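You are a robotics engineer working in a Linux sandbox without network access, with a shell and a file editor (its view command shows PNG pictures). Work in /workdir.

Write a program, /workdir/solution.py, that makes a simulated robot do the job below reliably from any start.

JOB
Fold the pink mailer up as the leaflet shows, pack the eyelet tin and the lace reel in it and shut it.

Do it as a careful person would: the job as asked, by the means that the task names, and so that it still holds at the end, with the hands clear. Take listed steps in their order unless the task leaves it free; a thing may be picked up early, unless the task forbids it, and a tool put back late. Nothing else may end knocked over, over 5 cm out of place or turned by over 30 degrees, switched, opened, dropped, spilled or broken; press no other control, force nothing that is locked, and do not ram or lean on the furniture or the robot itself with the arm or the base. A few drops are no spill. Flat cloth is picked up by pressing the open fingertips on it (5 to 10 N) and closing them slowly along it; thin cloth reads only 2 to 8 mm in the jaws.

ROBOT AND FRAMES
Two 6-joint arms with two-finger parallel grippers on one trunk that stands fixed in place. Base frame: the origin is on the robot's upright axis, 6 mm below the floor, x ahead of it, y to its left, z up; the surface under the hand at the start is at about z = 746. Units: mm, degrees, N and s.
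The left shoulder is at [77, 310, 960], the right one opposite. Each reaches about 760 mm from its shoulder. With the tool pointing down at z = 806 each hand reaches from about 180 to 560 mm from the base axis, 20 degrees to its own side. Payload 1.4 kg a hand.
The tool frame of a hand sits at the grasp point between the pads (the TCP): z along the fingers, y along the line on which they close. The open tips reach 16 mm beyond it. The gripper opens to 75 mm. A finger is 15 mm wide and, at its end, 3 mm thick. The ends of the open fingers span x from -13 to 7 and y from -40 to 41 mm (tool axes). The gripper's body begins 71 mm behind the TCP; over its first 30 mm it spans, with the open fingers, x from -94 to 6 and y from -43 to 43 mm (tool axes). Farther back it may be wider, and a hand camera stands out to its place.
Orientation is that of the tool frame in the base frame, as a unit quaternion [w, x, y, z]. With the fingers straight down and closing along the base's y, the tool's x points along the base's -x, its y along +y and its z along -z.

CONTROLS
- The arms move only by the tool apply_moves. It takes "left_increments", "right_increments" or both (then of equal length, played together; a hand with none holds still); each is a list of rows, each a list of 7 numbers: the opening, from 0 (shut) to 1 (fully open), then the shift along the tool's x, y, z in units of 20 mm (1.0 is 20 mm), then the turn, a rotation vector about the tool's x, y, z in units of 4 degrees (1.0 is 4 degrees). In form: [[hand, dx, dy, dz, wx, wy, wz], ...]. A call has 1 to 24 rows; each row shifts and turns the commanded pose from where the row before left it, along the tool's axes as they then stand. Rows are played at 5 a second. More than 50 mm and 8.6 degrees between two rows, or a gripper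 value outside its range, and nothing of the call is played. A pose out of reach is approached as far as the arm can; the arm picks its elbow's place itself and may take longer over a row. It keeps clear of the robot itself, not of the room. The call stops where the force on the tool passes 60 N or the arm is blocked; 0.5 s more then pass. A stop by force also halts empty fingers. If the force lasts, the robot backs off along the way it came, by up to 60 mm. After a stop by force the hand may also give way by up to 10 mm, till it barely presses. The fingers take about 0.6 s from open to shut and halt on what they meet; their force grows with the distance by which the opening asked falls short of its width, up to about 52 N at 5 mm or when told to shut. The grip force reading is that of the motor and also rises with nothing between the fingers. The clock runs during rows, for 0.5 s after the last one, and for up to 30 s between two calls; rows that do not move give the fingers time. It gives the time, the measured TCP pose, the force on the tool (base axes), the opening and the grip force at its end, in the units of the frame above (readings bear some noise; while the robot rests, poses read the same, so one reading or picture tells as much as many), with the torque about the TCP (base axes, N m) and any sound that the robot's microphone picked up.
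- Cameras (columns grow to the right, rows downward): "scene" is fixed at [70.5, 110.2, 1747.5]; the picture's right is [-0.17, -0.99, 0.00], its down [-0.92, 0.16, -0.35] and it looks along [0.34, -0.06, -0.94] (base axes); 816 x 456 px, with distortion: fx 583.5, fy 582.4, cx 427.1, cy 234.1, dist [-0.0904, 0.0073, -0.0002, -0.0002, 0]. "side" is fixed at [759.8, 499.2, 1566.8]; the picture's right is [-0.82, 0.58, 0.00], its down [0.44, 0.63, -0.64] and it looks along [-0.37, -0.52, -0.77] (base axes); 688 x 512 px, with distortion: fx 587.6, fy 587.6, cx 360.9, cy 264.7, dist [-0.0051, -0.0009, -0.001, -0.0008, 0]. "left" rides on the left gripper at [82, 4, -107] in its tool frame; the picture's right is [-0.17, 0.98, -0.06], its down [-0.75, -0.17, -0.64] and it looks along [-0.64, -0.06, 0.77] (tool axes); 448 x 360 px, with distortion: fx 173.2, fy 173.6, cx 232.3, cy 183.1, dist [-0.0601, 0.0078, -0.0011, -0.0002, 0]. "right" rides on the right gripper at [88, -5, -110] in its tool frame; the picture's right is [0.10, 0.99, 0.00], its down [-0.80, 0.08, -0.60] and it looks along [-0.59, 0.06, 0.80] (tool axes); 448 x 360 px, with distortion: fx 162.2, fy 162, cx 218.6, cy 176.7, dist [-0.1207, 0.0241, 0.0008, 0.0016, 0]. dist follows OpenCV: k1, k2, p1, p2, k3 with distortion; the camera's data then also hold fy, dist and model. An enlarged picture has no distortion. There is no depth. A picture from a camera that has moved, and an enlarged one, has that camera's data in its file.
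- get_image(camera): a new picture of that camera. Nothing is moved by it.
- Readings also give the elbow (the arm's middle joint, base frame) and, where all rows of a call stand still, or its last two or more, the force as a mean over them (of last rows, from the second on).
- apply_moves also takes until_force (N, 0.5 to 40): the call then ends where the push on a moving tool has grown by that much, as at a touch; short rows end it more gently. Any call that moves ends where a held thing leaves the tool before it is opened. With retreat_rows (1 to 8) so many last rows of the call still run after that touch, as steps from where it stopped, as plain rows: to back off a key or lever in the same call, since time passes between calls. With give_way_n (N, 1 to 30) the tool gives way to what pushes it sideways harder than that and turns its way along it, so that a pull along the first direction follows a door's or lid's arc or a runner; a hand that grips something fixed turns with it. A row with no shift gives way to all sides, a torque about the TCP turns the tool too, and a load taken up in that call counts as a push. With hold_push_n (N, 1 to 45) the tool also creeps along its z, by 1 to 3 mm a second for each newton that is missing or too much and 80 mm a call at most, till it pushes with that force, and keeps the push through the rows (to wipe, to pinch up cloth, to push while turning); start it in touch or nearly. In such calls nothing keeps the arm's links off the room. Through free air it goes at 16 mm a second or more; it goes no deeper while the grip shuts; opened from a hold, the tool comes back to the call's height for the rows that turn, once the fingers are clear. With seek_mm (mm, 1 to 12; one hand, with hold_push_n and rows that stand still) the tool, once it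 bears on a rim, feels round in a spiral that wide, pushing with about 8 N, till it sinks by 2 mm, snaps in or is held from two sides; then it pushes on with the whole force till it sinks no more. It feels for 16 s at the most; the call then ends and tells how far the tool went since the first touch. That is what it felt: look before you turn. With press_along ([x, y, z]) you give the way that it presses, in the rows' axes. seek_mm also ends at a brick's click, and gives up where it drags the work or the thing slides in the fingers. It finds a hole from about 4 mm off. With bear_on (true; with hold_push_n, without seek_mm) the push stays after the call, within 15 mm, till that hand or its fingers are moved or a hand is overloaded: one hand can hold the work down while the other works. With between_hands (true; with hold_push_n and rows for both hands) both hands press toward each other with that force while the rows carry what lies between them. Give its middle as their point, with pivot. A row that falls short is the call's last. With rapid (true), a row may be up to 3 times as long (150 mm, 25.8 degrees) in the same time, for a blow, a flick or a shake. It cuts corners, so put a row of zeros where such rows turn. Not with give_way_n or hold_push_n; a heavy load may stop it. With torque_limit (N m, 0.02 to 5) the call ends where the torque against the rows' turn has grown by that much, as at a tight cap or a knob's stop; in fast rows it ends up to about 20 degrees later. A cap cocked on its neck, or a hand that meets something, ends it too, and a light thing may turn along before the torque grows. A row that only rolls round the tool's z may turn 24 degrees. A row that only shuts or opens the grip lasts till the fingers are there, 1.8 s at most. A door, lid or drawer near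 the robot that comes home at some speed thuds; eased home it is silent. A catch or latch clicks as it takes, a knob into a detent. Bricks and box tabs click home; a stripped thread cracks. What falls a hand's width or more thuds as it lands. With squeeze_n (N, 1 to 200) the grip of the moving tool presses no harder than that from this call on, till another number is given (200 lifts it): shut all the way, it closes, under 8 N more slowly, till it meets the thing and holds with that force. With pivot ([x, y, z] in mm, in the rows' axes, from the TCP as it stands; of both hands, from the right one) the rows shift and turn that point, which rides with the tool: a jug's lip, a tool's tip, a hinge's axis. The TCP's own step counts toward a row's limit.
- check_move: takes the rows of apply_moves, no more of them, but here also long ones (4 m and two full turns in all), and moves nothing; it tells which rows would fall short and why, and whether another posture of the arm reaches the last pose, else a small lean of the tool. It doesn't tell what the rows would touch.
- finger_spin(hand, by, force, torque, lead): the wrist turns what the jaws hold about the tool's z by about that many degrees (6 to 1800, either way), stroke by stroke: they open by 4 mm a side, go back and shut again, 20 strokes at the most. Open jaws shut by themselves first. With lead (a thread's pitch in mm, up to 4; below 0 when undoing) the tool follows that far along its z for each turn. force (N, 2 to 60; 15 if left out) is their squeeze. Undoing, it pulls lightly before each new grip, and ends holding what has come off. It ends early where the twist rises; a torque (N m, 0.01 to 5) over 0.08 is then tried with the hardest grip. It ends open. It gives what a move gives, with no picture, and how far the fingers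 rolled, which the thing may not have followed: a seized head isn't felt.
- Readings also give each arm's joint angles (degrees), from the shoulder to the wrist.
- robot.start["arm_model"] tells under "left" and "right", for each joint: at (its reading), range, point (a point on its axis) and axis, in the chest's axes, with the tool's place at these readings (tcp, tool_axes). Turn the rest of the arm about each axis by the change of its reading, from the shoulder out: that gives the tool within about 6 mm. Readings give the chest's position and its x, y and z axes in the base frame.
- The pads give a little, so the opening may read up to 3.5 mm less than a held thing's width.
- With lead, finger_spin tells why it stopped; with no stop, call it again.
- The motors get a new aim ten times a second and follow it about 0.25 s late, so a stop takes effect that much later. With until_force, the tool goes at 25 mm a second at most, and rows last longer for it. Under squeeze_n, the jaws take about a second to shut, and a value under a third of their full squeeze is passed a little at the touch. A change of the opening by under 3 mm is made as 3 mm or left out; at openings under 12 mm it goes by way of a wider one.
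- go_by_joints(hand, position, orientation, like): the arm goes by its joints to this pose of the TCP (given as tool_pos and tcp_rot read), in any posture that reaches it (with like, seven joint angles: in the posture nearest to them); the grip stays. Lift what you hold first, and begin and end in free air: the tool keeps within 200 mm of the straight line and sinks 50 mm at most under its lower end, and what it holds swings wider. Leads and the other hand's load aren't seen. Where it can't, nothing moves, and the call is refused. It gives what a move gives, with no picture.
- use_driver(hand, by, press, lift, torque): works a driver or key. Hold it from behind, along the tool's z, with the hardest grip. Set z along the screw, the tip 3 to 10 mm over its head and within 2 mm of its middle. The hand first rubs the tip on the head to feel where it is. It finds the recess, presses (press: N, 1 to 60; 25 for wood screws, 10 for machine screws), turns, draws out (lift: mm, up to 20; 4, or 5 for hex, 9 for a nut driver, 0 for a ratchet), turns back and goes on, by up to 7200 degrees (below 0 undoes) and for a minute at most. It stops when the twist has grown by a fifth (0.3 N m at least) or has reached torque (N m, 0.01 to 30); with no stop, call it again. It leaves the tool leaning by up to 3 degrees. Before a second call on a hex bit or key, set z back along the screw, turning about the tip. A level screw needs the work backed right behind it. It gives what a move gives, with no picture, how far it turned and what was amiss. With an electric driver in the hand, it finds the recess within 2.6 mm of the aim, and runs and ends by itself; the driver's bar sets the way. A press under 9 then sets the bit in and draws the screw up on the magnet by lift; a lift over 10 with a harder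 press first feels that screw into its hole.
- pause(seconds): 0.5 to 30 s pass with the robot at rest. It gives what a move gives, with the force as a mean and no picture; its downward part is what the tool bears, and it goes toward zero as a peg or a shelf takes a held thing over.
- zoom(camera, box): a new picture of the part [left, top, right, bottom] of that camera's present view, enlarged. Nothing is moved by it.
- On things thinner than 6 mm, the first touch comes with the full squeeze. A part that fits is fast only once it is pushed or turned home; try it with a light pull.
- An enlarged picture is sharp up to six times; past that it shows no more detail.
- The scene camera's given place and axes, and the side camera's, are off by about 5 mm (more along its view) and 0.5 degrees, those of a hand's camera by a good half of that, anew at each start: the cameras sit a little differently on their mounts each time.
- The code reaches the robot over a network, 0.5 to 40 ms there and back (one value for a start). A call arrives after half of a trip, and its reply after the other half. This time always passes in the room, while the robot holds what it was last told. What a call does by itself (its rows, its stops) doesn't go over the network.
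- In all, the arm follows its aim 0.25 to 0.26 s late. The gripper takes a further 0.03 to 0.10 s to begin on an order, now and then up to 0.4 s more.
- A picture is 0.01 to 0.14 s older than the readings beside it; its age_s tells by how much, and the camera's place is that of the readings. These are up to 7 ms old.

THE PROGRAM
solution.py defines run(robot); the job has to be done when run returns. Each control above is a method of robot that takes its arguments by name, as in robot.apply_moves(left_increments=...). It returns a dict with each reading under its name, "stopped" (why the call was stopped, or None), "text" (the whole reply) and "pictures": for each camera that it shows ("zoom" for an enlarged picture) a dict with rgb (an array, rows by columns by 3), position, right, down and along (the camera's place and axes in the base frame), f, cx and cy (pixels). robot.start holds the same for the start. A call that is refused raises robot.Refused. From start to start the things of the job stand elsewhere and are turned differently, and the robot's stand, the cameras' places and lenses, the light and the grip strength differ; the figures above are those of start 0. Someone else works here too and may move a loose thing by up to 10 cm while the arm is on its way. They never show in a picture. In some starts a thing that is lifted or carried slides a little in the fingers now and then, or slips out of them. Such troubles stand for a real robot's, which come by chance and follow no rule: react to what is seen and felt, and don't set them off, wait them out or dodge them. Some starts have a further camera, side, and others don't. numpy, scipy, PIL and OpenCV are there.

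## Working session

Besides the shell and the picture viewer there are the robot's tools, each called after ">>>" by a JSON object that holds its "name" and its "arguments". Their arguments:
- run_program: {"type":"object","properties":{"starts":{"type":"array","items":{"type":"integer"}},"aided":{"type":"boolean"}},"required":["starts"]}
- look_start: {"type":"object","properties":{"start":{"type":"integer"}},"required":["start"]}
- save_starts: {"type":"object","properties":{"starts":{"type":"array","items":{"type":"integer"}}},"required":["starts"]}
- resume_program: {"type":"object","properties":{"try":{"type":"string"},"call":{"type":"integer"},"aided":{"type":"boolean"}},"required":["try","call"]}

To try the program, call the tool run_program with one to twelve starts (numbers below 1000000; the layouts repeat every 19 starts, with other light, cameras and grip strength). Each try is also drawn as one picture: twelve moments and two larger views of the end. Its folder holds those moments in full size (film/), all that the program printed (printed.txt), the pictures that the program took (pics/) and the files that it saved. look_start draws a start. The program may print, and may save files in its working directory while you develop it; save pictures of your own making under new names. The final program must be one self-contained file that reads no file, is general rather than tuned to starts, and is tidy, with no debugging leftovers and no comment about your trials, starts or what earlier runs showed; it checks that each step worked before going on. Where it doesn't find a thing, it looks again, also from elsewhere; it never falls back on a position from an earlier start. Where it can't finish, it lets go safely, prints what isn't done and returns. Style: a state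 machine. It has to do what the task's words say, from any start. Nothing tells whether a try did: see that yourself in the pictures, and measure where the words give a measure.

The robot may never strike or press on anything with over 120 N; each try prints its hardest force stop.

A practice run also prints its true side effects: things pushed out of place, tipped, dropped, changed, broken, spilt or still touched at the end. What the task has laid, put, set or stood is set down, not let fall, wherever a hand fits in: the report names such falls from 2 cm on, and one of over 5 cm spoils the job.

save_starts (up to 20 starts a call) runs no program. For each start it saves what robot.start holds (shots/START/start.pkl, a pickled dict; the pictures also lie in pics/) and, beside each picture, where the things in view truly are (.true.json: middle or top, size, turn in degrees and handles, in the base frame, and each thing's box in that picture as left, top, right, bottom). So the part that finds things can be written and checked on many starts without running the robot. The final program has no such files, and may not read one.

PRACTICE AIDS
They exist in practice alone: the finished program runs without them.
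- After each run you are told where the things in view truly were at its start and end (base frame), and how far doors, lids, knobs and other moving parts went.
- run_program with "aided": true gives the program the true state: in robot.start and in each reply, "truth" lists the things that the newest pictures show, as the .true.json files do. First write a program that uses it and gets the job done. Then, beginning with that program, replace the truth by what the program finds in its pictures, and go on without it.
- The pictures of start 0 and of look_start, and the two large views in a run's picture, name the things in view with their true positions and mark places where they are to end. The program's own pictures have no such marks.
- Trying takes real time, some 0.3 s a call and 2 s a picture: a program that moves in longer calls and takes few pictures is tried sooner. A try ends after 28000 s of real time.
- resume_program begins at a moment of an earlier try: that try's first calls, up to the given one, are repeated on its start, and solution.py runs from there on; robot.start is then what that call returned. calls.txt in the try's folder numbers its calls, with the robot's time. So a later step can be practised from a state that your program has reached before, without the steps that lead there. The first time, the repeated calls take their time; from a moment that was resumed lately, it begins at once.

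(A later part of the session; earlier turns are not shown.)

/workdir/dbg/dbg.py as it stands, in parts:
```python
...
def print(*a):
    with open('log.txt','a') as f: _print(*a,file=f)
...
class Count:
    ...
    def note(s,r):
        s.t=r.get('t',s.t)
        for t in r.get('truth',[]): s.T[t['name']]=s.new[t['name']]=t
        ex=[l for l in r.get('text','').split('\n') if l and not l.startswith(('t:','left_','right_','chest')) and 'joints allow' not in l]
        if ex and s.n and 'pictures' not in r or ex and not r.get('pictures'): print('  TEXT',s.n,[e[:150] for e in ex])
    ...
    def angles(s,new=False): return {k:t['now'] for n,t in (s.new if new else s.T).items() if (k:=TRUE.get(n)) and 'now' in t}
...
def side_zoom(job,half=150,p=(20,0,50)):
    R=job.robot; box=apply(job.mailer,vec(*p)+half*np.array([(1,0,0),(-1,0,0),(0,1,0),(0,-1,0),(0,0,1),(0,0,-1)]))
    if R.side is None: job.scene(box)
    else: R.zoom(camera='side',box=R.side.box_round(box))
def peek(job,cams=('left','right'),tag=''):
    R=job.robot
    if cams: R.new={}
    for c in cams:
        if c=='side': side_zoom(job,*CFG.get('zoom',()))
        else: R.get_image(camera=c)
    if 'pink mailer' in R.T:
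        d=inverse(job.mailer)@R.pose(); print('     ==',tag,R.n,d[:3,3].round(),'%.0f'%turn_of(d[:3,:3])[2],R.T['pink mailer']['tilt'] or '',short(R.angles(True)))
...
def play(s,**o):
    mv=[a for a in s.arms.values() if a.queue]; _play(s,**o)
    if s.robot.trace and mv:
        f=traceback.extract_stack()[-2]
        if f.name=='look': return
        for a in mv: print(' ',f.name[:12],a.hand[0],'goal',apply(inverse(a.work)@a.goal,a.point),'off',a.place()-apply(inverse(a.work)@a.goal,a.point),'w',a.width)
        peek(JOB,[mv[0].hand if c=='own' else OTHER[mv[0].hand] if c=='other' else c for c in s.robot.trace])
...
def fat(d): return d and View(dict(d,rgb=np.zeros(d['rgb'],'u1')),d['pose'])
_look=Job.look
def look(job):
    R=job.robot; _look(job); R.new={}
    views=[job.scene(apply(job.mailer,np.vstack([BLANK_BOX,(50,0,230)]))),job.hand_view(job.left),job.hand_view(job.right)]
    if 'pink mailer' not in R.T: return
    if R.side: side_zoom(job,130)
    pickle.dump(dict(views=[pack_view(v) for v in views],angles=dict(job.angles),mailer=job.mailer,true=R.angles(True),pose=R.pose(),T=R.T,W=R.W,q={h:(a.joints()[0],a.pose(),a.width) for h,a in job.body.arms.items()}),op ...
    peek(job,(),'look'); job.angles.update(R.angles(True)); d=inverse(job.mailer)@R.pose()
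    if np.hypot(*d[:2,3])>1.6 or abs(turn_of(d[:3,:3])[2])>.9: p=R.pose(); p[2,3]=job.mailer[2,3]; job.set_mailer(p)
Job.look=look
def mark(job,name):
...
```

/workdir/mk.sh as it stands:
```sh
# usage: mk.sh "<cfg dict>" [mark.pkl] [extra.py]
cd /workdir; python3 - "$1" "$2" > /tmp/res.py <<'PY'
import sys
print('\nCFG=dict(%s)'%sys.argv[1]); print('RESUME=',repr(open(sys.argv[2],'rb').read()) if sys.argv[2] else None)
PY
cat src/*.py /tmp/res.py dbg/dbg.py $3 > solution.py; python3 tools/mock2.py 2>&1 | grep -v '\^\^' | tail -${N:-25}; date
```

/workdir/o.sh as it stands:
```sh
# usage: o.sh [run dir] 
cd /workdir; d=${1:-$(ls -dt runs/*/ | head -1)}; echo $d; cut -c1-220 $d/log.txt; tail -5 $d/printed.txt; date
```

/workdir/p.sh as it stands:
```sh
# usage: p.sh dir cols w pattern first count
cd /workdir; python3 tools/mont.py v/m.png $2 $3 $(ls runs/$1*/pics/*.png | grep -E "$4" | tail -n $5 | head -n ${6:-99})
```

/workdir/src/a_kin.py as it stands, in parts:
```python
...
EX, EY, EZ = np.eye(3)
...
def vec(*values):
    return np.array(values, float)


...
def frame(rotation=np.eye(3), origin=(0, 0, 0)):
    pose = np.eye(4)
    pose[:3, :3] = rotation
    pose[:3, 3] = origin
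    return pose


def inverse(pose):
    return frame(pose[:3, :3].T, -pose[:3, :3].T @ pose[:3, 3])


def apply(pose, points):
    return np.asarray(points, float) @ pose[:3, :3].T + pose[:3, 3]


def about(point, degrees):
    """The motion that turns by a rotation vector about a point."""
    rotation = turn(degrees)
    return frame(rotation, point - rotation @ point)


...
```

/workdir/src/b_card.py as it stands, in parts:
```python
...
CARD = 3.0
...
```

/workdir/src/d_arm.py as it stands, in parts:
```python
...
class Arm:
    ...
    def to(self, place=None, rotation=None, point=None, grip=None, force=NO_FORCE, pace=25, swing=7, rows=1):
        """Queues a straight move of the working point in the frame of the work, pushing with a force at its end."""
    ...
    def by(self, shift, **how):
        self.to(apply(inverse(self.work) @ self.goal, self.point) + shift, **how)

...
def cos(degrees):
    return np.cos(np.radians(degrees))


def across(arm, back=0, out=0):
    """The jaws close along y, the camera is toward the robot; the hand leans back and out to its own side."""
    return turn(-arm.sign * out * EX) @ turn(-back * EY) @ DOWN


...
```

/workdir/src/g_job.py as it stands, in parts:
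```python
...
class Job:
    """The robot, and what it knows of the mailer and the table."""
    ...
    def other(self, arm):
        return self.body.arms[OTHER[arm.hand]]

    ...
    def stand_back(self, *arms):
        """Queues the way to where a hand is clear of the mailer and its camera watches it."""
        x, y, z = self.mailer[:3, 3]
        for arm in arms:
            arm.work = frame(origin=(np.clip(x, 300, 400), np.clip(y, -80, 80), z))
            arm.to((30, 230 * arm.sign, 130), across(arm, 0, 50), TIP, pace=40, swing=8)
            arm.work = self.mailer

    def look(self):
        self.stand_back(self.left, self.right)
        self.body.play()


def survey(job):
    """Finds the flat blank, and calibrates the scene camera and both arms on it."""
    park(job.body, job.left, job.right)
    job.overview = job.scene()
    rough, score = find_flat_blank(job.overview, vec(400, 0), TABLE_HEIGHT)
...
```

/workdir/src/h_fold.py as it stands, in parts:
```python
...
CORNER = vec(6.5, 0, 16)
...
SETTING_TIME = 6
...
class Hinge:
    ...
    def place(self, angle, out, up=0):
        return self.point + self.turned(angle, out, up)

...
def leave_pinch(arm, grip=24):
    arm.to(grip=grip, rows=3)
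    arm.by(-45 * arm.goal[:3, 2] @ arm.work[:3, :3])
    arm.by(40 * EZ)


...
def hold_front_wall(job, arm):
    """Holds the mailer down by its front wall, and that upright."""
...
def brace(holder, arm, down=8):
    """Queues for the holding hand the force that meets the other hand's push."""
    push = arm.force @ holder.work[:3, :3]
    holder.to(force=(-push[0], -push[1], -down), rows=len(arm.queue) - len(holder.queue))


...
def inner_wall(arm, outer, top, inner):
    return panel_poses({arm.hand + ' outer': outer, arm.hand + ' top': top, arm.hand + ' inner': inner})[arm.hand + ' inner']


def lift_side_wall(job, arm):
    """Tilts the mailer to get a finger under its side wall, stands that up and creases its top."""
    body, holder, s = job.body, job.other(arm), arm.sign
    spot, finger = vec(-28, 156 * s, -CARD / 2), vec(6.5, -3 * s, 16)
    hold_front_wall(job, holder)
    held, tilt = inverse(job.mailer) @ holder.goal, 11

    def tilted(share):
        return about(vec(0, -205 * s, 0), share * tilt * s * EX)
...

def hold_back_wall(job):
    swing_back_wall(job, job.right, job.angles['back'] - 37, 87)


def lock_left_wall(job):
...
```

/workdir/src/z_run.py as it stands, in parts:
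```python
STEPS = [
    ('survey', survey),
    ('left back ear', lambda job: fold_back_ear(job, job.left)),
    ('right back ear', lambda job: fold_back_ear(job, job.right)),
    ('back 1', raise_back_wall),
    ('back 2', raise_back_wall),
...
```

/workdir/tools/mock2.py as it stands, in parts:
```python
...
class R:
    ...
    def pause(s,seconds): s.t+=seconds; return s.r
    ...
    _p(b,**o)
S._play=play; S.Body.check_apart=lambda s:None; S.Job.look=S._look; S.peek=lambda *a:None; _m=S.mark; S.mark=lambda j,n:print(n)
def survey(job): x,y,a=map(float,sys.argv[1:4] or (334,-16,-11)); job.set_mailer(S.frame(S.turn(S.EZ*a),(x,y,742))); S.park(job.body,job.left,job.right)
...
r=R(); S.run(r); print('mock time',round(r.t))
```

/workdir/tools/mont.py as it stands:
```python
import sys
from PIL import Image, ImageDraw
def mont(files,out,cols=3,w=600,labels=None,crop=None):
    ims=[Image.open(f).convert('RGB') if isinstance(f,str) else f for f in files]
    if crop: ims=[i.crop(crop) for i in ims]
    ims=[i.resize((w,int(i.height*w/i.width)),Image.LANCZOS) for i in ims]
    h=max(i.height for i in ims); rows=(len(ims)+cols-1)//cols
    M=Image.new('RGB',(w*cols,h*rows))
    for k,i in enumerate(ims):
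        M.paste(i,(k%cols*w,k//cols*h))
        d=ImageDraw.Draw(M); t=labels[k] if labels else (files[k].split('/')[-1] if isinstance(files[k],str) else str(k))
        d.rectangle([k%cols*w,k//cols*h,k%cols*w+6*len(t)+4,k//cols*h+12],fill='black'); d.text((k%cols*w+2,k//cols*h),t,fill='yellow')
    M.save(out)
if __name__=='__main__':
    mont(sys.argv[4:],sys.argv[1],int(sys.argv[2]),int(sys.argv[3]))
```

View /workdir/v/m.png

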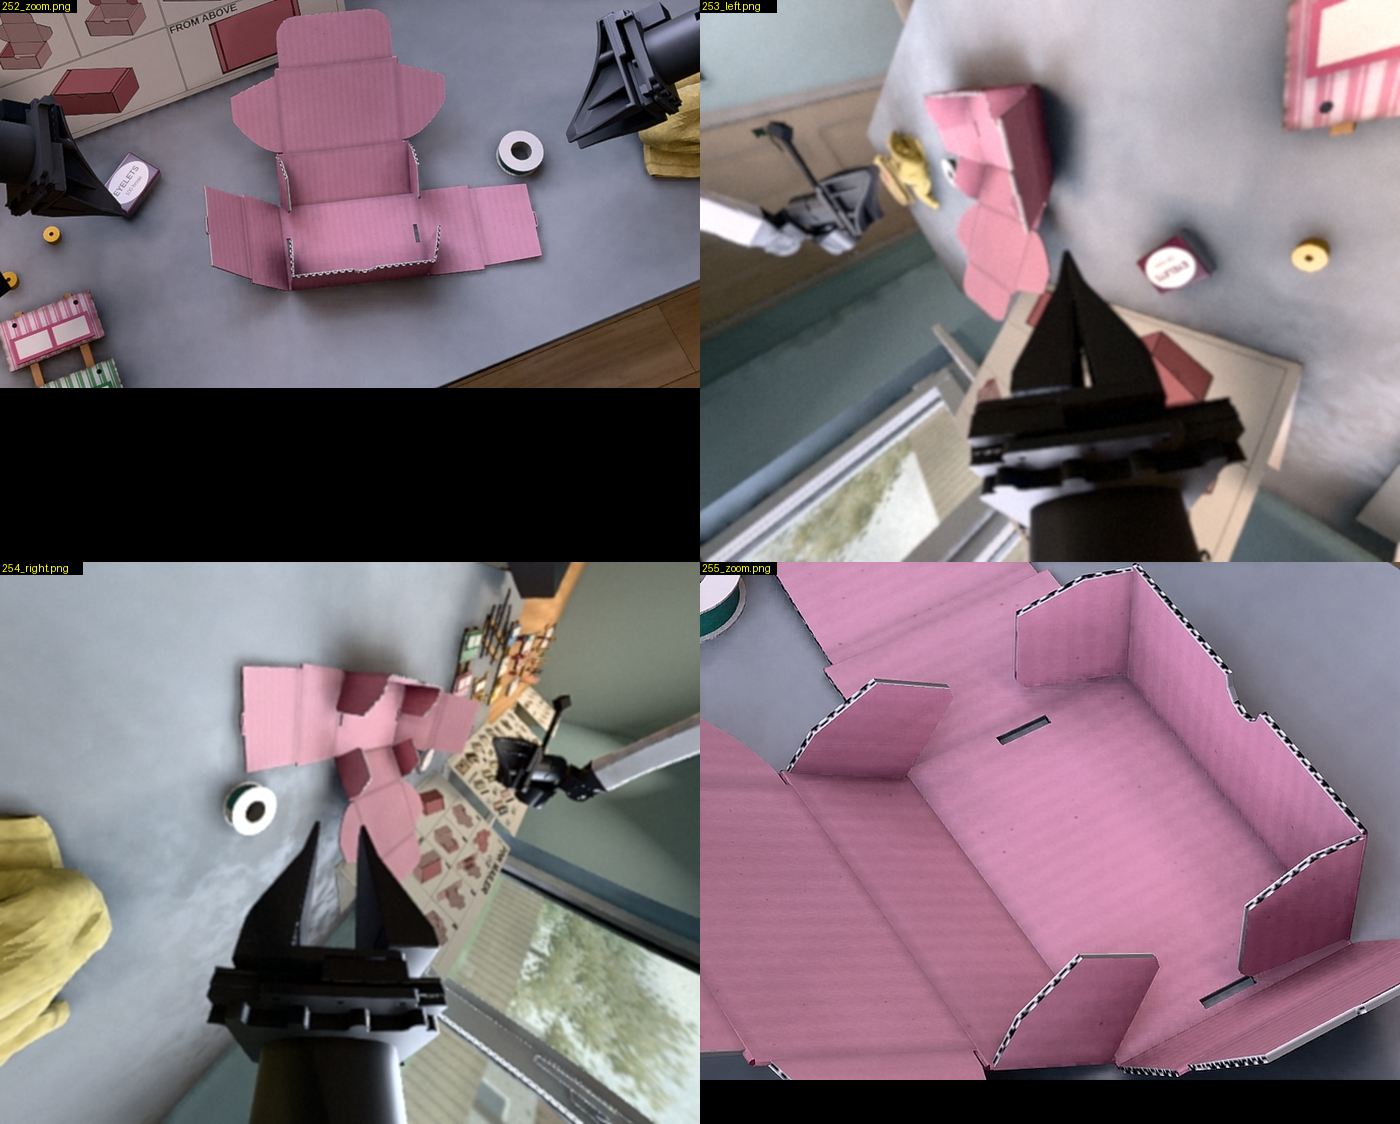

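```bash
cd /workdir
python3 - <<'E'
p='src/h_fold.py'; s=open(p).read()
a=s.index('def lift_side_wall'); b=s.index('def hold_back_wall')
s=s[:a]+'''def follow(job, arm, holder):
    """Shifts the working hand's frame by as much as the holding hand has given way."""
    shift = holder.place() - apply(inverse(holder.work) @ holder.goal, holder.point)
    arm.work = job.mailer @ frame(origin=shift * (1, 1, 0))


def lift_side_wall(job, arm):
    """Tilts the mailer to get a finger under its side wall, stands that up and creases its top."""
    body, holder, s = job.body, job.other(arm), arm.sign
    spot, finger = vec(-28, 161 * s, -CARD / 2), vec(6.5, -2 * s, 16)
    hold_front_wall(job, holder)
    held = inverse(job.mailer) @ holder.goal
    tilted = about(vec(0, -205 * s, 0), 10 * s * EX) @ held
    holder.to(apply(tilted, holder.point), tilted[:3, :3], swing=2)
    under = vec(spot[0], 178 * s, 32)
    arm.to(under + (0, 50 * s, 70), across(arm, 20, 45), finger, 0, pace=40)
    arm.to(under + (0, 45 * s, 8))
    body.play()
    arm.to(under, pace=10)
    body.play()
    holder.to(apply(held, holder.point), held[:3, :3], rows=8)
    holder.to(force=-8 * EZ, rows=2)
    arm.to(apply(inner_wall(arm, 55, 0, 0), spot), rows=8, force=(0, -0.7 * s, 0.5))
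    for outer in (67, 79, 90):
        arm.to(apply(inner_wall(arm, outer, 0, 0), spot), across(arm, 20, 45 - (outer - 55) / 2), force=-1.5 * s * EY)
    brace(holder, arm)
    body.play()
    for top in range(10, 101, 15):
        follow(job, arm, holder)
        pose = inner_wall(arm, 90, top, 10)
        arm.to(apply(pose, spot), force=4 * pose[:3, 2] - s * EY, rows=2)
        brace(holder, arm)
        if top % 30 == 10:
            body.play()
    body.pause(SETTING_TIME)
    for angle in (80, 65, 50, 40):
        arm.to(apply(inner_wall(arm, angle, angle, 0), spot), pace=15)
        brace(holder, arm)
    arm.by((0, 25 * s, 40))
    job.stand_back(arm)
    body.play()
    leave_pinch(holder)
    job.angles.update({arm.hand + ' outer': 50, arm.hand + ' top': 50, arm.hand + ' inner': 5})


def roll_side_wall(job, arm):
    """Rolls the inner wall over the ears with one finger, while the other one backs the outer wall."""
    body, s, back = job.body, arm.sign, 25
    spot = vec(-14, 178 * s, -CARD / 2)
    outer, top, inner = (job.angles[f'{arm.hand} {name}'] for name in ('outer', 'top', 'inner'))
    first = apply(inner_wall(arm, outer - 10, top, inner), spot)
    arm.to(first + 60 * EZ, across(arm, back, 20), (6.5, -31 * s, 16), 60, pace=40)
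    arm.to(first)
    body.play(squeeze_n=200)
    for angle in np.linspace(outer, 90, 6):
        arm.to(apply(inner_wall(arm, angle, top + (angle - outer) / 3, inner), spot), force=(0, -s * angle / 70, -0.5))
    body.play()
    for top, inner, lean in ((85, 10, 20), (88, 25, 18), (88, 40, 15), (86, 55, 12), (84, 70, 9), (76, 88, 6), (68, 104, 3)):
        pose = inner_wall(arm, 90, top, inner)
        tip = apply(pose, spot)
        grip = (81 - s * tip[1]) / cos(lean)
        arm.to(tip, across(arm, back, lean), (6.5, -s * grip / 2, 16), grip, force=(0, -s, 3 * pose[2, 2]), rows=2)
        body.play()
    arm.to((spot[0], 75 * s, 30), across(arm, back), CORNER, 0, rows=6)
    body.play(squeeze_n=12)
    for force in (6, 12, 18):
        arm.to((spot[0], 75 * s, 30 - force / 4), force=-force * EZ, rows=2)
        body.play()
    arm.to(rows=2)
    job.angles.update({arm.hand + ' outer': 90, arm.hand + ' top': 90, arm.hand + ' inner': 90})


'''+s[b:]
s=s.replace('''- 37, 87)
''','''- 37, 87)
    job.glance()
''')
open(p,'w').write(s)
p='src/g_job.py'; s=open(p).read()
s=s.replace('''        self.body.play()

''','''        self.body.play()
        self.glance()

    def glance(self):
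        pass

''')
open(p,'w').write(s)
p='dbg/dbg.py'; s=open(p).read()
s=s.replace("_look=Job.look","_look=Job.glance").replace("Job.look=look","Job.glance=look")
s=s.replace("job.angles.update(R.angles(True));","job.angles.update(R.angles());")
s=s.replace("R.new={}\n    views","R.new={}\n    views").replace("for t in r.get('truth',[]): s.T[t['name']]=s.new[t['name']]=t","for t in r.get('truth',[]):\n            if 'now' in t or 'now' not in s.T.get(t['name'],{}): s.T[t['name']]=s.new[t['name']]=t")
open(p,'w').write(s)
p='tools/mock2.py'; s=open(p).read()
s=s.replace("S.Job.look=S._look","S.Job.glance=lambda j:None")
open(p,'w').write(s)
import pickle
d=pickle.load(open('runs/055_start0/look_210.pkl','rb')); print(d['true']); print({k:v.get('now') for k,v in d['T'].items()})
E
N=25 sh mk.sh "trace=['lift left','hold back+','lock left+'],cams=('side',),zoom=(130,(0,30,40)),angles=dict(front=86,back=36)" runs/055_start0/mark_182.pkl
```

```text
{'left inner': 1.4, 'right inner': 1.3, 'left top': 1.4, 'right top': 1.3, 'right outer': 0.5, 'left outer': 50.8, 'right wing': 0.0, 'right back ear': 89.9}
{'pink mailer': None, 'eyelet tin': None, 'pink mailer inside': None, 'lace reel': None, 'spacer strip': None, 'board rest': None, 'pink mailer right inner wall': 1.3, 'pink mailer right wall top': 1.3, 'pink mailer right back ear': 89.9, 'pink mailer right outer wall': 0.5, 'book back board': None, 'pink mailer right lid wing': 0.0, 'book page': None, 'thumb nut': None, 'yellow baby t-shirt': None, 'pink mailer left inner wall': 1.4, 'pink mailer left wall top': 1.4, 'pink mailer left outer wall': 50.8, 'pink mailer left back ear': 98.5, 'pink mailer left front ear': 94.4, 'pink mailer left lid wing': 0.1, 'pink mailer back wall': 35.6, 'pink mailer lid': -0.1, 'pink mailer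 front wall': 92.4, 'pink mailer tuck flap': 0.0, 'pink mailer right front ear': 71.2}
  warn [('lift_side_wall', 995), ('hold_front_wall', 929)] {'r front': 1}
  warn [('lift_side_wall', 1002)] {'r front': 1}
  warn [('lift_side_wall', 1011)] {'r front': -1}
  warn [('lift_side_wall', 1018)] {'r front': -1}
  warn [('lift_side_wall', 1018)] {'r front': -1}
  warn [('lift_side_wall', 1018)] {'r front': -1}
  warn [('lift_side_wall', 1018)] {'r front': -1}
  warn [('lift_side_wall', 1025)] {'r front': -1}
hold back+
lock left+
  warn [('lock_left_wall', 1063), ('roll_side_wall', 1041)] {'l left inner': -1}
  warn [('lock_left_wall', 1063), ('roll_side_wall', 1047)] {'l left inner': -1}
  warn [('lock_left_wall', 1063), ('roll_side_wall', 1047)] {'l left inner': -1}
  warn [('lock_left_wall', 1063), ('roll_side_wall', 1047)] {'l left inner': -1}
  warn [('lock_left_wall', 1063), ('roll_side_wall', 1047)] {'l left inner': -1}
  warn [('lock_left_wall', 1063), ('roll_side_wall', 1047)] {'l left inner': -1}
  warn [('lock_left_wall', 1063), ('roll_side_wall', 1047)] {'l left inner': -1}
  warn [('lock_left_wall', 1063), ('roll_side_wall', 1047)] {'l left front ear': 2, 'l left inner': -1}
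  warn [('lock_left_wall', 1063), ('roll_side_wall', 1049)] {'l left front ear': 1, 'l left inner': -1}
  warn [('lock_left_wall', 1063), ('roll_side_wall', 1052)] {'l left front ear': 1, 'l left inner': 0}
  warn [('lock_left_wall', 1063), ('roll_side_wall', 1052)] {'l left front ear': 0, 'l left inner': 0}
  warn [('lock_left_wall', 1063), ('roll_side_wall', 1052)] {'l left front ear': 0, 'l left inner': 0}
  warn [('lock_left_wall', 1065)] {'l left front ear': 0, 'l left outer': 2, 'l left top': -1, 'l left inner': 2}
end
mock time 59
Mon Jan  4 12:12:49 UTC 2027
```

```bash
cd /workdir && python3 - <<'E'
p='dbg/dbg.py'; s=open(p).read()
s=s.replace("    if R.side: side_zoom(job,130)\n","").replace("R.new={}\n    views","R.new={}\n    if R.T: side_zoom(job,130)\n    views")
open(p,'w').write(s)
E
N=3 sh mk.sh "trace=['lift left','hold back+','lock left+'],cams=('side',),zoom=(130,(0,30,40)),angles=dict(front=86,back=36)" runs/055_start0/mark_182.pkl
```

```text
  warn [('lock_left_wall', 1065)] {'l left front ear': 0, 'l left outer': 2, 'l left top': -1, 'l left inner': 2}
end
mock time 59
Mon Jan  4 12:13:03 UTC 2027
```

>>> {"name": "resume_program", "arguments": {"try": "055_start0", "call": 182, "aided": true}}

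```text
start 0: the program ran to its end; ended at 417 s after 66 calls; force stops 0; side effects: mailer right back ear is still touched; picture: runs/056_start0/film.png
truly, at the start (base frame, mm): pink mailer middle [334.0, -16.0, 748.0], turned -101.0 degrees; eyelet tin middle [511.0, 215.0, 754.0], turned -42.0 degrees; pink mailer inside top [338.0, -17.0, 749.0], turned -101.0 degrees; lace reel middle [435.0, -224.0, 755.0], turned 5.0 degrees; spacer strip middle [227.0, 436.0, 759.0], turned 12.0 degrees; board rest middle [239.0, 494.0, 752.0], turned -6.0 degrees; spacer strip middle [240.0, 534.0, 759.0], turned -12.0 degrees; spacer strip middle [237.0, 389.0, 759.0], turned 12.0 degrees; pink mailer right inner wall middle [301.0, -189.0, 748.0], turned to -0.0 degrees (shut 90.0, open 0.0); pink mailer right wall top middle [307.0, -157.0, 748.0], turned to -0.0 degrees (shut 90.0, open 0.0); spacer strip middle [178.0, 485.0, 755.0], turned -26.0 degrees; pink mailer right back ear middle [393.0, -126.0, 748.0], turned to 0.0 degrees (shut 90.0, open 0.0); pink mailer right outer wall middle [314.0, -124.0, 748.0], turned to -0.0 degrees (shut 90.0, open 0.0); book back board middle [359.0, 513.0, 769.0], turned -78.0 degrees; spacer strip middle [197.0, 577.0, 756.0], turned 12.0 degrees; pink mailer right lid wing middle [472.0, -134.0, 748.0], turned to 0.0 degrees (shut 90.0, open 0.0)
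truly, at the end (base frame, mm): pink mailer middle [399.0, -25.0, 748.0], turned -91.0 degrees; eyelet tin middle [511.0, 215.0, 754.0], turned -42.0 degrees; pink mailer inside top [403.0, -25.0, 749.0], turned -91.0 degrees; lace reel middle [472.0, -232.0, 755.0], turned -6.0 degrees; pink mailer right back ear middle [428.0, -99.0, 778.0], turned to 92.6 degrees (shut 90.0, open 0.0); pink mailer right front ear middle [368.0, -107.0, 778.0], turned to 71.3 degrees (shut 90.0, open 0.0); pink mailer left inner wall middle [400.0, 64.0, 819.0], turned to 38.8 degrees (shut 90.0, open 0.0); pink mailer right outer wall middle [398.0, -134.0, 748.0], turned to 0.5 degrees (shut 90.0, open 0.0); pink mailer right lid wing middle [455.0, -115.0, 856.0], turned to 0.0 degrees (shut 90.0, open 0.0); pink mailer back wall middle [450.0, -26.0, 778.0], turned to 86.1 degrees (shut 90.0, open 0.0); pink mailer left wall top middle [400.0, 90.0, 799.0], turned to 55.4 degrees (shut 90.0, open 0.0); pink mailer right wall top middle [398.0, -168.0, 748.0], turned to 1.2 degrees (shut 90.0, open 0.0); pink mailer left lid wing middle [457.0, 64.0, 856.0], turned to 0.1 degrees (shut 90.0, open 0.0); pink mailer left front ear middle [371.0, 50.0, 778.0], turned to 88.9 degrees (shut 90.0, open 0.0); pink mailer front wall middle [348.0, -25.0, 778.0], turned to 86.5 degrees (shut 90.0, open 0.0); pink mailer left outer wall middle [400.0, 72.0, 772.0], turned to 51.7 degrees (shut 90.0, open 0.0)
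truly, parts that move: pink mailer right inner wall turns from 90 (shut) to 0 (open) degrees: -0 at the start, -0 to 1.2 on the way, 1.2 at the end; pink mailer right wall top turns from 90 (shut) to 0 (open) degrees: -0 at the start, -0 to 1.5 on the way, 1.2 at the end; pink mailer right back ear turns from 90 (shut) to 0 (open) degrees: 0 at the start, 0 to 93.1 on the way, 92.6 at the end; pink mailer right outer wall turns from 90 (shut) to 0 (open) degrees: -0 at the start, -0 to 4.8 on the way, 0.5 at the end; pink mailer right lid wing turns from 90 (shut) to 0 (open) degrees: 0 at the start, 0 to 0 on the way, 0 at the end; pink mailer left inner wall turns from 90 (shut) to 0 (open) degrees: 0 at the start, 0 to 69.1 on the way, 38.8 at the end; pink mailer left wall top turns from 90 (shut) to 0 (open) degrees: 0 at the start, 0 to 97.9 on the way, 55.4 at the end; pink mailer left outer wall turns from 90 (shut) to 0 (open) degrees: 0.4 at the start, 0.1 to 90.5 on the way, 51.7 at the end
```

```bash
cd /workdir && sh o.sh | tail -62; sh p.sh 056 5 320 zoom 24 25
```

```text
  lift_side_wa r goal [-48.3 -49.6  69. ] off [-0.3 -1.5 -2.7] w 2.9
     ==  190 [-2. -6. 23.] 0 13 front=82 lfe=75 rfe=71 rbe=90 ro=5
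  lift_side_wa l goal [-28. 178.  32.] off [ 3.6  4.9 -0.5] w 0.0
     ==  192 [-1. -8. 22.] 0 12 front=82 back=36 lfe=75 rfe=71 rbe=90 ro=4
  lift_side_wa l goal [-28.   79.7  82.8] off [ 3.2 -1.9  1.2] w 0.0
  lift_side_wa r goal [-48.3 -40.   41. ] off [-1.3 -5.9 -1.7] w 2.9
     ==  194 [-1. -8.  0.] -1  front=92 back=36 lfe=89 lbe=98 lo=82 lt=12 li=4 rfe=71 rbe=90
  lift_side_wa l goal [-28.   73.3  82.3] off [ 2.9 -6.   3.5] w 0.0
  lift_side_wa r goal [-48.3 -40.   41. ] off [-1.6 -2.8 -1.7] w 2.9
     ==  196 [-1. -5.  0.] -1  front=92 back=36 lfe=91 lbe=98 lo=90 lt=20 li=8 rfe=71 rbe=90
  lift_side_wa l goal [-28.   63.3  77. ] off [ 3.1 -4.9  4.1] w 0.0
  lift_side_wa r goal [-48.3 -40.   41. ] off [-1.9 -3.  -1.7] w 2.9
     ==  198 [-1. -5.  0.] -1  front=92 back=36 lfe=91 lbe=98 lo=90 lt=34 li=11 rfe=71 rbe=90
  lift_side_wa l goal [-28.   57.3  67.4] off [ 3.4 -4.8  3.6] w 0.0
  lift_side_wa r goal [-48.3 -40.   41. ] off [-1.9 -3.4 -1.8] w 2.9
     ==  200 [-1. -5.  0.] -1  front=92 back=36 lfe=91 lbe=98 lo=90 lt=62 li=11 rfe=71 rbe=90
  lift_side_wa l goal [-28.   56.9  56.1] off [ 4.2 -4.5  7.2] w 0.0
  lift_side_wa r goal [-48.3 -40.   41. ] off [-0.6 -5.1 -2.5] w 2.9
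     ==  202 [-1. -5.  0.] -1  front=92 back=36 lfe=91 lbe=98 lo=90 lt=66 li=30 rfe=71 rbe=90
  lift_side_wa l goal [ 16.2 230.6 130. ] off [-0.6  1.  -0. ] w 0.0
  lift_side_wa r goal [-48.3 -40.   41. ] off [-1.5 -4.4 -2.3] w 2.9
     ==  205 [-1. -5.  0.] -1  front=92 back=36 lfe=91 lbe=98 lo=51 lt=38 li=15 rfe=71 rbe=90
     == look 210 [-1. -5.  0.] -1  lo=51 lt=38 li=15 rbe=90
MARK 210 hold back+ t=388
  swing_back_w r goal [ 63.9 -71.   46.3] off [ 1.2 -0.7  0.5] w 29.8
     ==  212 [0. 0. 0.] 0  front=87 back=36 lbe=98 li=15 rfe=71 rbe=90
  pinch r goal [ 63.9 -75.   46.3] off [-0.1  0.3 -1.8] w 2.6
     ==  214 [0. 0. 0.] 0  front=87 back=36 lbe=98 lt=38 li=15 rfe=71 rbe=90
  swing_back_w r goal [ 22.1 -75.   40.5] off [-2.   0.2 -1.7] w 2.6
     ==  216 [-3. -1.  0.] 1  front=86 back=86 lfe=91 lbe=98 li=15 rfe=71 rbe=91
     == look 220 [-3. -1.  0.] 1  front=86 back=86 lfe=91 lbe=98 li=15 rfe=71 rbe=91
MARK 220 lock left+ t=397
  roll_side_wa l goal [-14.  124.7  78.6] off [2.8 0.9 0.5] w 59.8
     ==  222 [0. 0. 0.] 0  front=86 back=86 lfe=91 lo=50 lt=38 li=15 rfe=71 rbe=91
  roll_side_wa l goal [-14.   44.2  79.5] off [ 1.8 -1.5  1.9] w 59.8
     ==  224 [-1. -0.  0.] 0  back=86 lfe=91 lbe=98 lo=90 lt=48 li=17 rfe=71 rbe=91
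  roll_side_wa l goal [-14.   39.4  60.3] off [2.3 0.5 0.1] w 44.8
     ==  226 [-1. -0.  0.] 0  back=86 lfe=91 lbe=98 lo=90 lt=72 li=25 rfe=71 rbe=91
  roll_side_wa l goal [-14.   41.3  50.2] off [ 1.7 -0.9 -0.3] w 41.9
     ==  228 [-1. -0.  0.] 1  front=86 back=86 lfe=91 lbe=98 lo=89 lt=87 li=26 rfe=71 rbe=91
  roll_side_wa l goal [-14.   45.2  42.8] off [ 1.7 -3.   1.2] w 37.4
     ==  230 [-1. -2.  0.] 1  front=86 back=86 lfe=91 lbe=95 lo=90 lt=96 li=26 rfe=71 rbe=92
  roll_side_wa l goal [-14.   50.   37.7] off [ 0.6 -3.6  3.2] w 32.0
     ==  232 [-2. -3.  0.] 2  front=86 back=86 lfe=92 lbe=94 lo=90 lt=97 li=36 rfe=71 rbe=93
  roll_side_wa l goal [-14.   55.9  33.8] off [ 0.9 -5.3  4.4] w 25.3
     ==  234 [-2. -4.  0.] 2  front=86 back=86 lfe=91 lbe=93 lo=90 lt=98 li=47 rfe=71 rbe=93
  roll_side_wa l goal [-14.   61.2  32.5] off [ 1.8 -5.6  3.4] w 20.2
     ==  236 [-1. -4.  0.] 1  front=86 back=86 lfe=89 lbe=89 lo=89 lt=98 li=59 rfe=71 rbe=93
  roll_side_wa l goal [-14.   65.8  32.3] off [ 2.5 -6.5  3.6] w 16.6
     ==  238 [-1. -4.  0.] 1  front=86 back=86 lfe=89 lbe=89 lo=89 lt=94 li=69 rfe=71 rbe=93
  roll_side_wa l goal [-14.  75.  30.] off [ 4.4 -6.3  5.7] w 16.6
     ==  240 [ 0. -3.  0.] 0  front=86 back=86 lfe=89 lbe=89 lo=89 lt=94 li=69 rfe=71 rbe=92
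  roll_side_wa l goal [-14.   75.   28.5] off [ 4.1 -6.   6.5] w 16.6
     ==  242 [ 0. -3.  0.] 0  front=86 back=86 lfe=89 lbe=89 lo=89 lt=94 li=69 rfe=71 rbe=92
  roll_side_wa l goal [-14.  75.  27.] off [ 3.9 -5.2  7.1] w 16.6
     ==  244 [ 0. -3.  0.] 0  front=86 back=86 lfe=89 lbe=89 lo=89 lt=94 li=69 rfe=71 rbe=92
  roll_side_wa l goal [-14.   75.   25.5] off [ 3.5 -4.3  7.6] w 16.6
     ==  246 [ 0. -3.  0.] 0  front=86 back=86 lfe=89 lbe=89 lo=89 lt=94 li=69 rfe=71 rbe=92
  lock_left_wa l goal [-33.   75.  106.3] off [ 2.8  2.1 -1. ] w 39.7
     ==  248 [-2. -2.  0.] 1  front=86 back=86 lfe=89 lo=52 lt=55 li=39 rfe=71 rbe=93
MARK 248 end t=417
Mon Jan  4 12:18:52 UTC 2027
```

View /workdir/v/m.png

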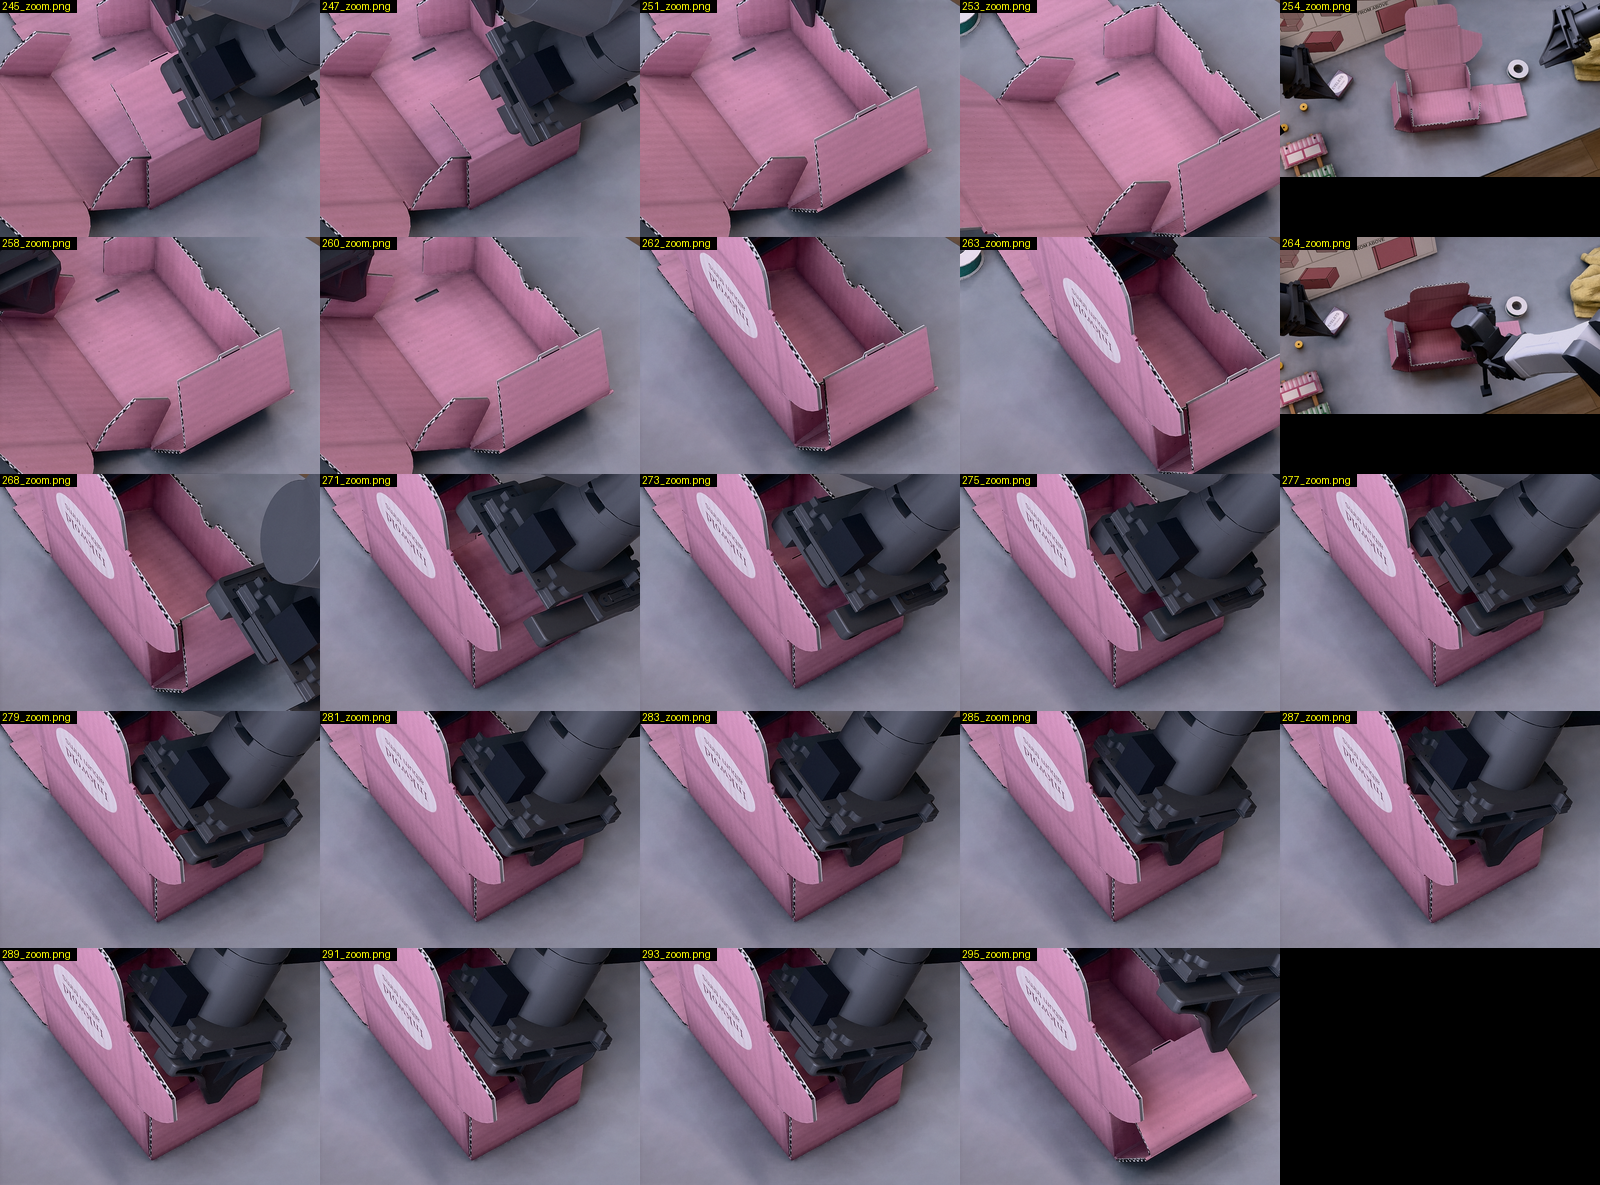

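```bash
cd /workdir && cat > x/l1.py <<'E'

def roll2(job, arm, out, squeezes):
    body, s, back = job.body, arm.sign, 25
    spot = vec(-10, (146.2+out) * s, -CARD / 2)
    outer, top, inner = (job.angles[f'{arm.hand} {name}'] for name in ('outer', 'top', 'inner'))
    first = apply(inner_wall(arm, outer - 10, top, inner), spot)
    arm.to(first + 60 * EZ, across(arm, back, 15), (6.5, -37 * s, 16), 72, pace=40)
    arm.to(first)
    for angle in np.linspace(outer, 90, 6):
        arm.to(apply(inner_wall(arm, angle, top + (angle - outer) / 3, inner), spot), force=(0, -s * angle / 70, -0.5))
    body.play(squeeze_n=200)
    for top, inner, lean in ((75, 25, 15), (85, 28, 15), (88, 40, 13), (86, 55, 10), (84, 70, 6), (76, 88, 2)):
        pose = inner_wall(arm, 90, top, inner)
        tip = apply(pose, spot)
        grip = (81 - s * tip[1]) / cos(lean)
        arm.to(tip, across(arm, back, lean), (6.5, -s * grip / 2, 16), grip, force=(0, 0, 2 * pose[2, 2]), rows=2)
        if inner>50: body.play()
    for q in squeezes:
        arm.to((spot[0], 75 * s, tip[2]), across(arm, back), CORNER, 0, rows=6)
        body.play(squeeze_n=q)
        if arm.width<10.5: break
    for force in (10, 20):
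        arm.to(force=-force * EZ, rows=2)
        body.play(squeeze_n=8)
    arm.to(rows=2)
    leave_pinch(arm,50); job.stand_back(arm); body.play(); job.glance()
def both(job):
    roll2(job,job.left,50,(12,24,40))
    if job.angles['left outer']<80: roll2(job,job.left,32,(24,50))
STEPS[-1]=('lock left+',both)
E
N=30 sh mk.sh "trace=['lock left+'],cams=('other','side'),zoom=(90,(0,60,40))" runs/056_start0/mark_220.pkl x/l1.py | grep -v "{'l left inner': -1}"
```

```text
lock left+
  warn [('both', 1202), ('roll2', 1194)] {'l left front ear': -1, 'l left inner': -1}
  warn [('both', 1202), ('roll2', 1198)] {'l left front ear': -1, 'l left inner': -1}
  warn [('both', 1202), ('roll2', 1198)] {'l left front ear': -1, 'l left inner': -1}
  warn [('both', 1202), ('roll2', 1200)] {'l left front ear': -1, 'l left inner': -1, 'l left outer': 1, 'l left top': 1}
  warn [('both', 1203), ('roll2', 1185)] {'l left inner': 1}
  warn [('both', 1203), ('roll2', 1194)] {'l left front ear': 2, 'l left inner': 1}
  warn [('both', 1203), ('roll2', 1198)] {'l left front ear': 2, 'l left inner': 1}
  warn [('both', 1203), ('roll2', 1198)] {'l left front ear': 2, 'l left inner': 1}
  warn [('both', 1203), ('roll2', 1200)] {'l left front ear': 2, 'l left inner': -1}
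end
mock time 30
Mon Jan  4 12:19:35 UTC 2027
```

>>> {"name": "resume_program", "arguments": {"try": "056_start0", "call": 220, "aided": true}}

```text
start 0: the program ran to its end; ended at 417 s after 31 calls; force stops 0; side effects: mailer right back ear is still touched; picture: runs/057_start0/film.png
truly, at the start (base frame, mm): pink mailer middle [334.0, -16.0, 748.0], turned -101.0 degrees; eyelet tin middle [511.0, 215.0, 754.0], turned -42.0 degrees; pink mailer inside top [338.0, -17.0, 749.0], turned -101.0 degrees; lace reel middle [435.0, -224.0, 755.0], turned 5.0 degrees; spacer strip middle [227.0, 436.0, 759.0], turned 12.0 degrees; board rest middle [239.0, 494.0, 752.0], turned -6.0 degrees; spacer strip middle [240.0, 534.0, 759.0], turned -12.0 degrees; spacer strip middle [237.0, 389.0, 759.0], turned 12.0 degrees; pink mailer right inner wall middle [301.0, -189.0, 748.0], turned to -0.0 degrees (shut 90.0, open 0.0); pink mailer right wall top middle [307.0, -157.0, 748.0], turned to -0.0 degrees (shut 90.0, open 0.0); spacer strip middle [178.0, 485.0, 755.0], turned -26.0 degrees; pink mailer right back ear middle [393.0, -126.0, 748.0], turned to 0.0 degrees (shut 90.0, open 0.0); pink mailer right outer wall middle [314.0, -124.0, 748.0], turned to -0.0 degrees (shut 90.0, open 0.0); book back board middle [359.0, 513.0, 769.0], turned -78.0 degrees; spacer strip middle [197.0, 577.0, 756.0], turned 12.0 degrees; pink mailer right lid wing middle [472.0, -134.0, 748.0], turned to 0.0 degrees (shut 90.0, open 0.0)
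truly, at the end (base frame, mm): pink mailer middle [402.0, -25.0, 748.0], turned -92.0 degrees; eyelet tin middle [511.0, 215.0, 754.0], turned -42.0 degrees; pink mailer inside top [406.0, -26.0, 750.0], turned -92.0 degrees; lace reel middle [472.0, -232.0, 755.0], turned -6.0 degrees; pink mailer right back ear middle [429.0, -101.0, 779.0], turned to 91.2 degrees (shut 90.0, open 0.0); pink mailer right front ear middle [369.0, -106.0, 778.0], turned to 71.3 degrees (shut 90.0, open 0.0); pink mailer right outer wall middle [398.0, -134.0, 749.0], turned to 0.5 degrees (shut 90.0, open 0.0); pink mailer right lid wing middle [455.0, -116.0, 856.0], turned to 0.0 degrees (shut 90.0, open 0.0); pink mailer right wall top middle [397.0, -168.0, 749.0], turned to 1.2 degrees (shut 90.0, open 0.0); pink mailer back wall middle [453.0, -27.0, 779.0], turned to 86.6 degrees (shut 90.0, open 0.0); pink mailer front wall middle [352.0, -24.0, 779.0], turned to 88.5 degrees (shut 90.0, open 0.0); pink mailer lid middle [458.0, -27.0, 856.0], turned to -0.3 degrees (shut 90.0, open 0.0); pink mailer right inner wall middle [395.0, -201.0, 751.0], turned to 1.2 degrees (shut 90.0, open 0.0); pink mailer left inner wall middle [404.0, 46.0, 780.0], turned to 93.8 degrees (shut 90.0, open 0.0); pink mailer left back ear middle [434.0, 49.0, 778.0], turned to 89.4 degrees (shut 90.0, open 0.0); pink mailer left wall top middle [405.0, 50.0, 809.0], turned to 85.5 degrees (shut 90.0, open 0.0)
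truly, parts that move: pink mailer right inner wall turns from 90 (shut) to 0 (open) degrees: -0 at the start, -0 to 1.2 on the way, 1.2 at the end; pink mailer right wall top turns from 90 (shut) to 0 (open) degrees: -0 at the start, -0 to 1.5 on the way, 1.2 at the end; pink mailer right back ear turns from 90 (shut) to 0 (open) degrees: 0 at the start, 0 to 91.7 on the way, 91.2 at the end; pink mailer right outer wall turns from 90 (shut) to 0 (open) degrees: -0 at the start, -0 to 4.8 on the way, 0.5 at the end; pink mailer right lid wing turns from 90 (shut) to 0 (open) degrees: 0 at the start, 0 to 0 on the way, 0 at the end; pink mailer left inner wall turns from 90 (shut) to 0 (open) degrees: 0 at the start, 0 to 108.9 on the way, 93.8 at the end; pink mailer left wall top turns from 90 (shut) to 0 (open) degrees: 0 at the start, 0 to 97.8 on the way, 85.5 at the end; pink mailer left outer wall turns from 90 (shut) to 0 (open) degrees: 0.1 at the start, 0.1 to 90.5 on the way, 89.7 at the end
```

```bash
cd /workdir && sh o.sh | tail -62 | sed 's/rfe=71 //'; sh p.sh 057 5 320 right 25 25
```

```text
runs/057_start0/
MARK 220 lock left+ t=397
  roll2 l goal [-10.   27.5  86.7] off [ 1.7 -2.3  2.4] w 71.7
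     ==  223 [0. 0. 0.] 0  back=86 lfe=91 lbe=98 lo=90 lt=49 li=18 rbe=91
  roll2 l goal [-10.   38.6  23.6] off [ 2.9 -1.6  2.4] w 42.9
     ==  226 [ 0. -1.  0.] 0  front=86 back=86 lfe=91 lbe=96 lo=90 lt=96 li=40 rbe=91
  roll2 l goal [-10.   48.   17.4] off [ 2.4 -2.2  3.6] w 32.3
     ==  229 [ 0. -2.  0.] 0  front=86 back=86 lfe=91 lbe=93 lo=90 lt=98 li=52 rbe=92
  roll2 l goal [-10.   56.2  15. ] off [ 2.3 -2.7  4. ] w 23.0
     ==  232 [ 0. -3.  0.] 0  front=86 back=86 lfe=89 lbe=89 lo=89 lt=97 li=64 rbe=92
  roll2 l goal [-10.  75.  15.] off [ 3.1 -8.   3.4] w 21.8
     ==  235 [ 0. -2.  0.] 0  front=86 back=86 lfe=89 lbe=89 lo=89 lt=93 li=70 rbe=91
  roll2 l goal [-10.  75.  15.] off [ 3.8 -2.4  3.1] w 9.0
     ==  238 [ 1. -3.  0.] 0  front=86 back=86 lfe=90 lbe=90 lo=90 lt=71 li=109 rbe=91
  roll2 l goal [-10.  75.  15.] off [ 3.2 -0.7  1.4] w 9.3
     ==  241 [ 1. -3.  0.] 0  front=86 back=86 lfe=89 lbe=89 lo=90 lt=80 li=101 rbe=91
  TEXT 242 ['heard: click']
  roll2 l goal [-10.  75.  15.] off [  0.5   1.1 -10.8] w 9.3
     ==  244 [ 1. -3.  0.] 0  front=88 back=86 lfe=89 lbe=89 lo=90 lt=86 li=94 rbe=91
  roll2 l goal [ 20.1 230.7 130. ] off [-0.4  1.  -0.5] w 49.9
     ==  247 [ 1. -2.  0.] 0  front=88 back=87 lbe=89 lt=86 li=94 rbe=91
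     == look 251 [ 1. -2.  0.] 0  front=88 back=87 lbe=89 lt=86 li=94 rbe=91
MARK 251 end t=416
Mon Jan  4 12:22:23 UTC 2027
```

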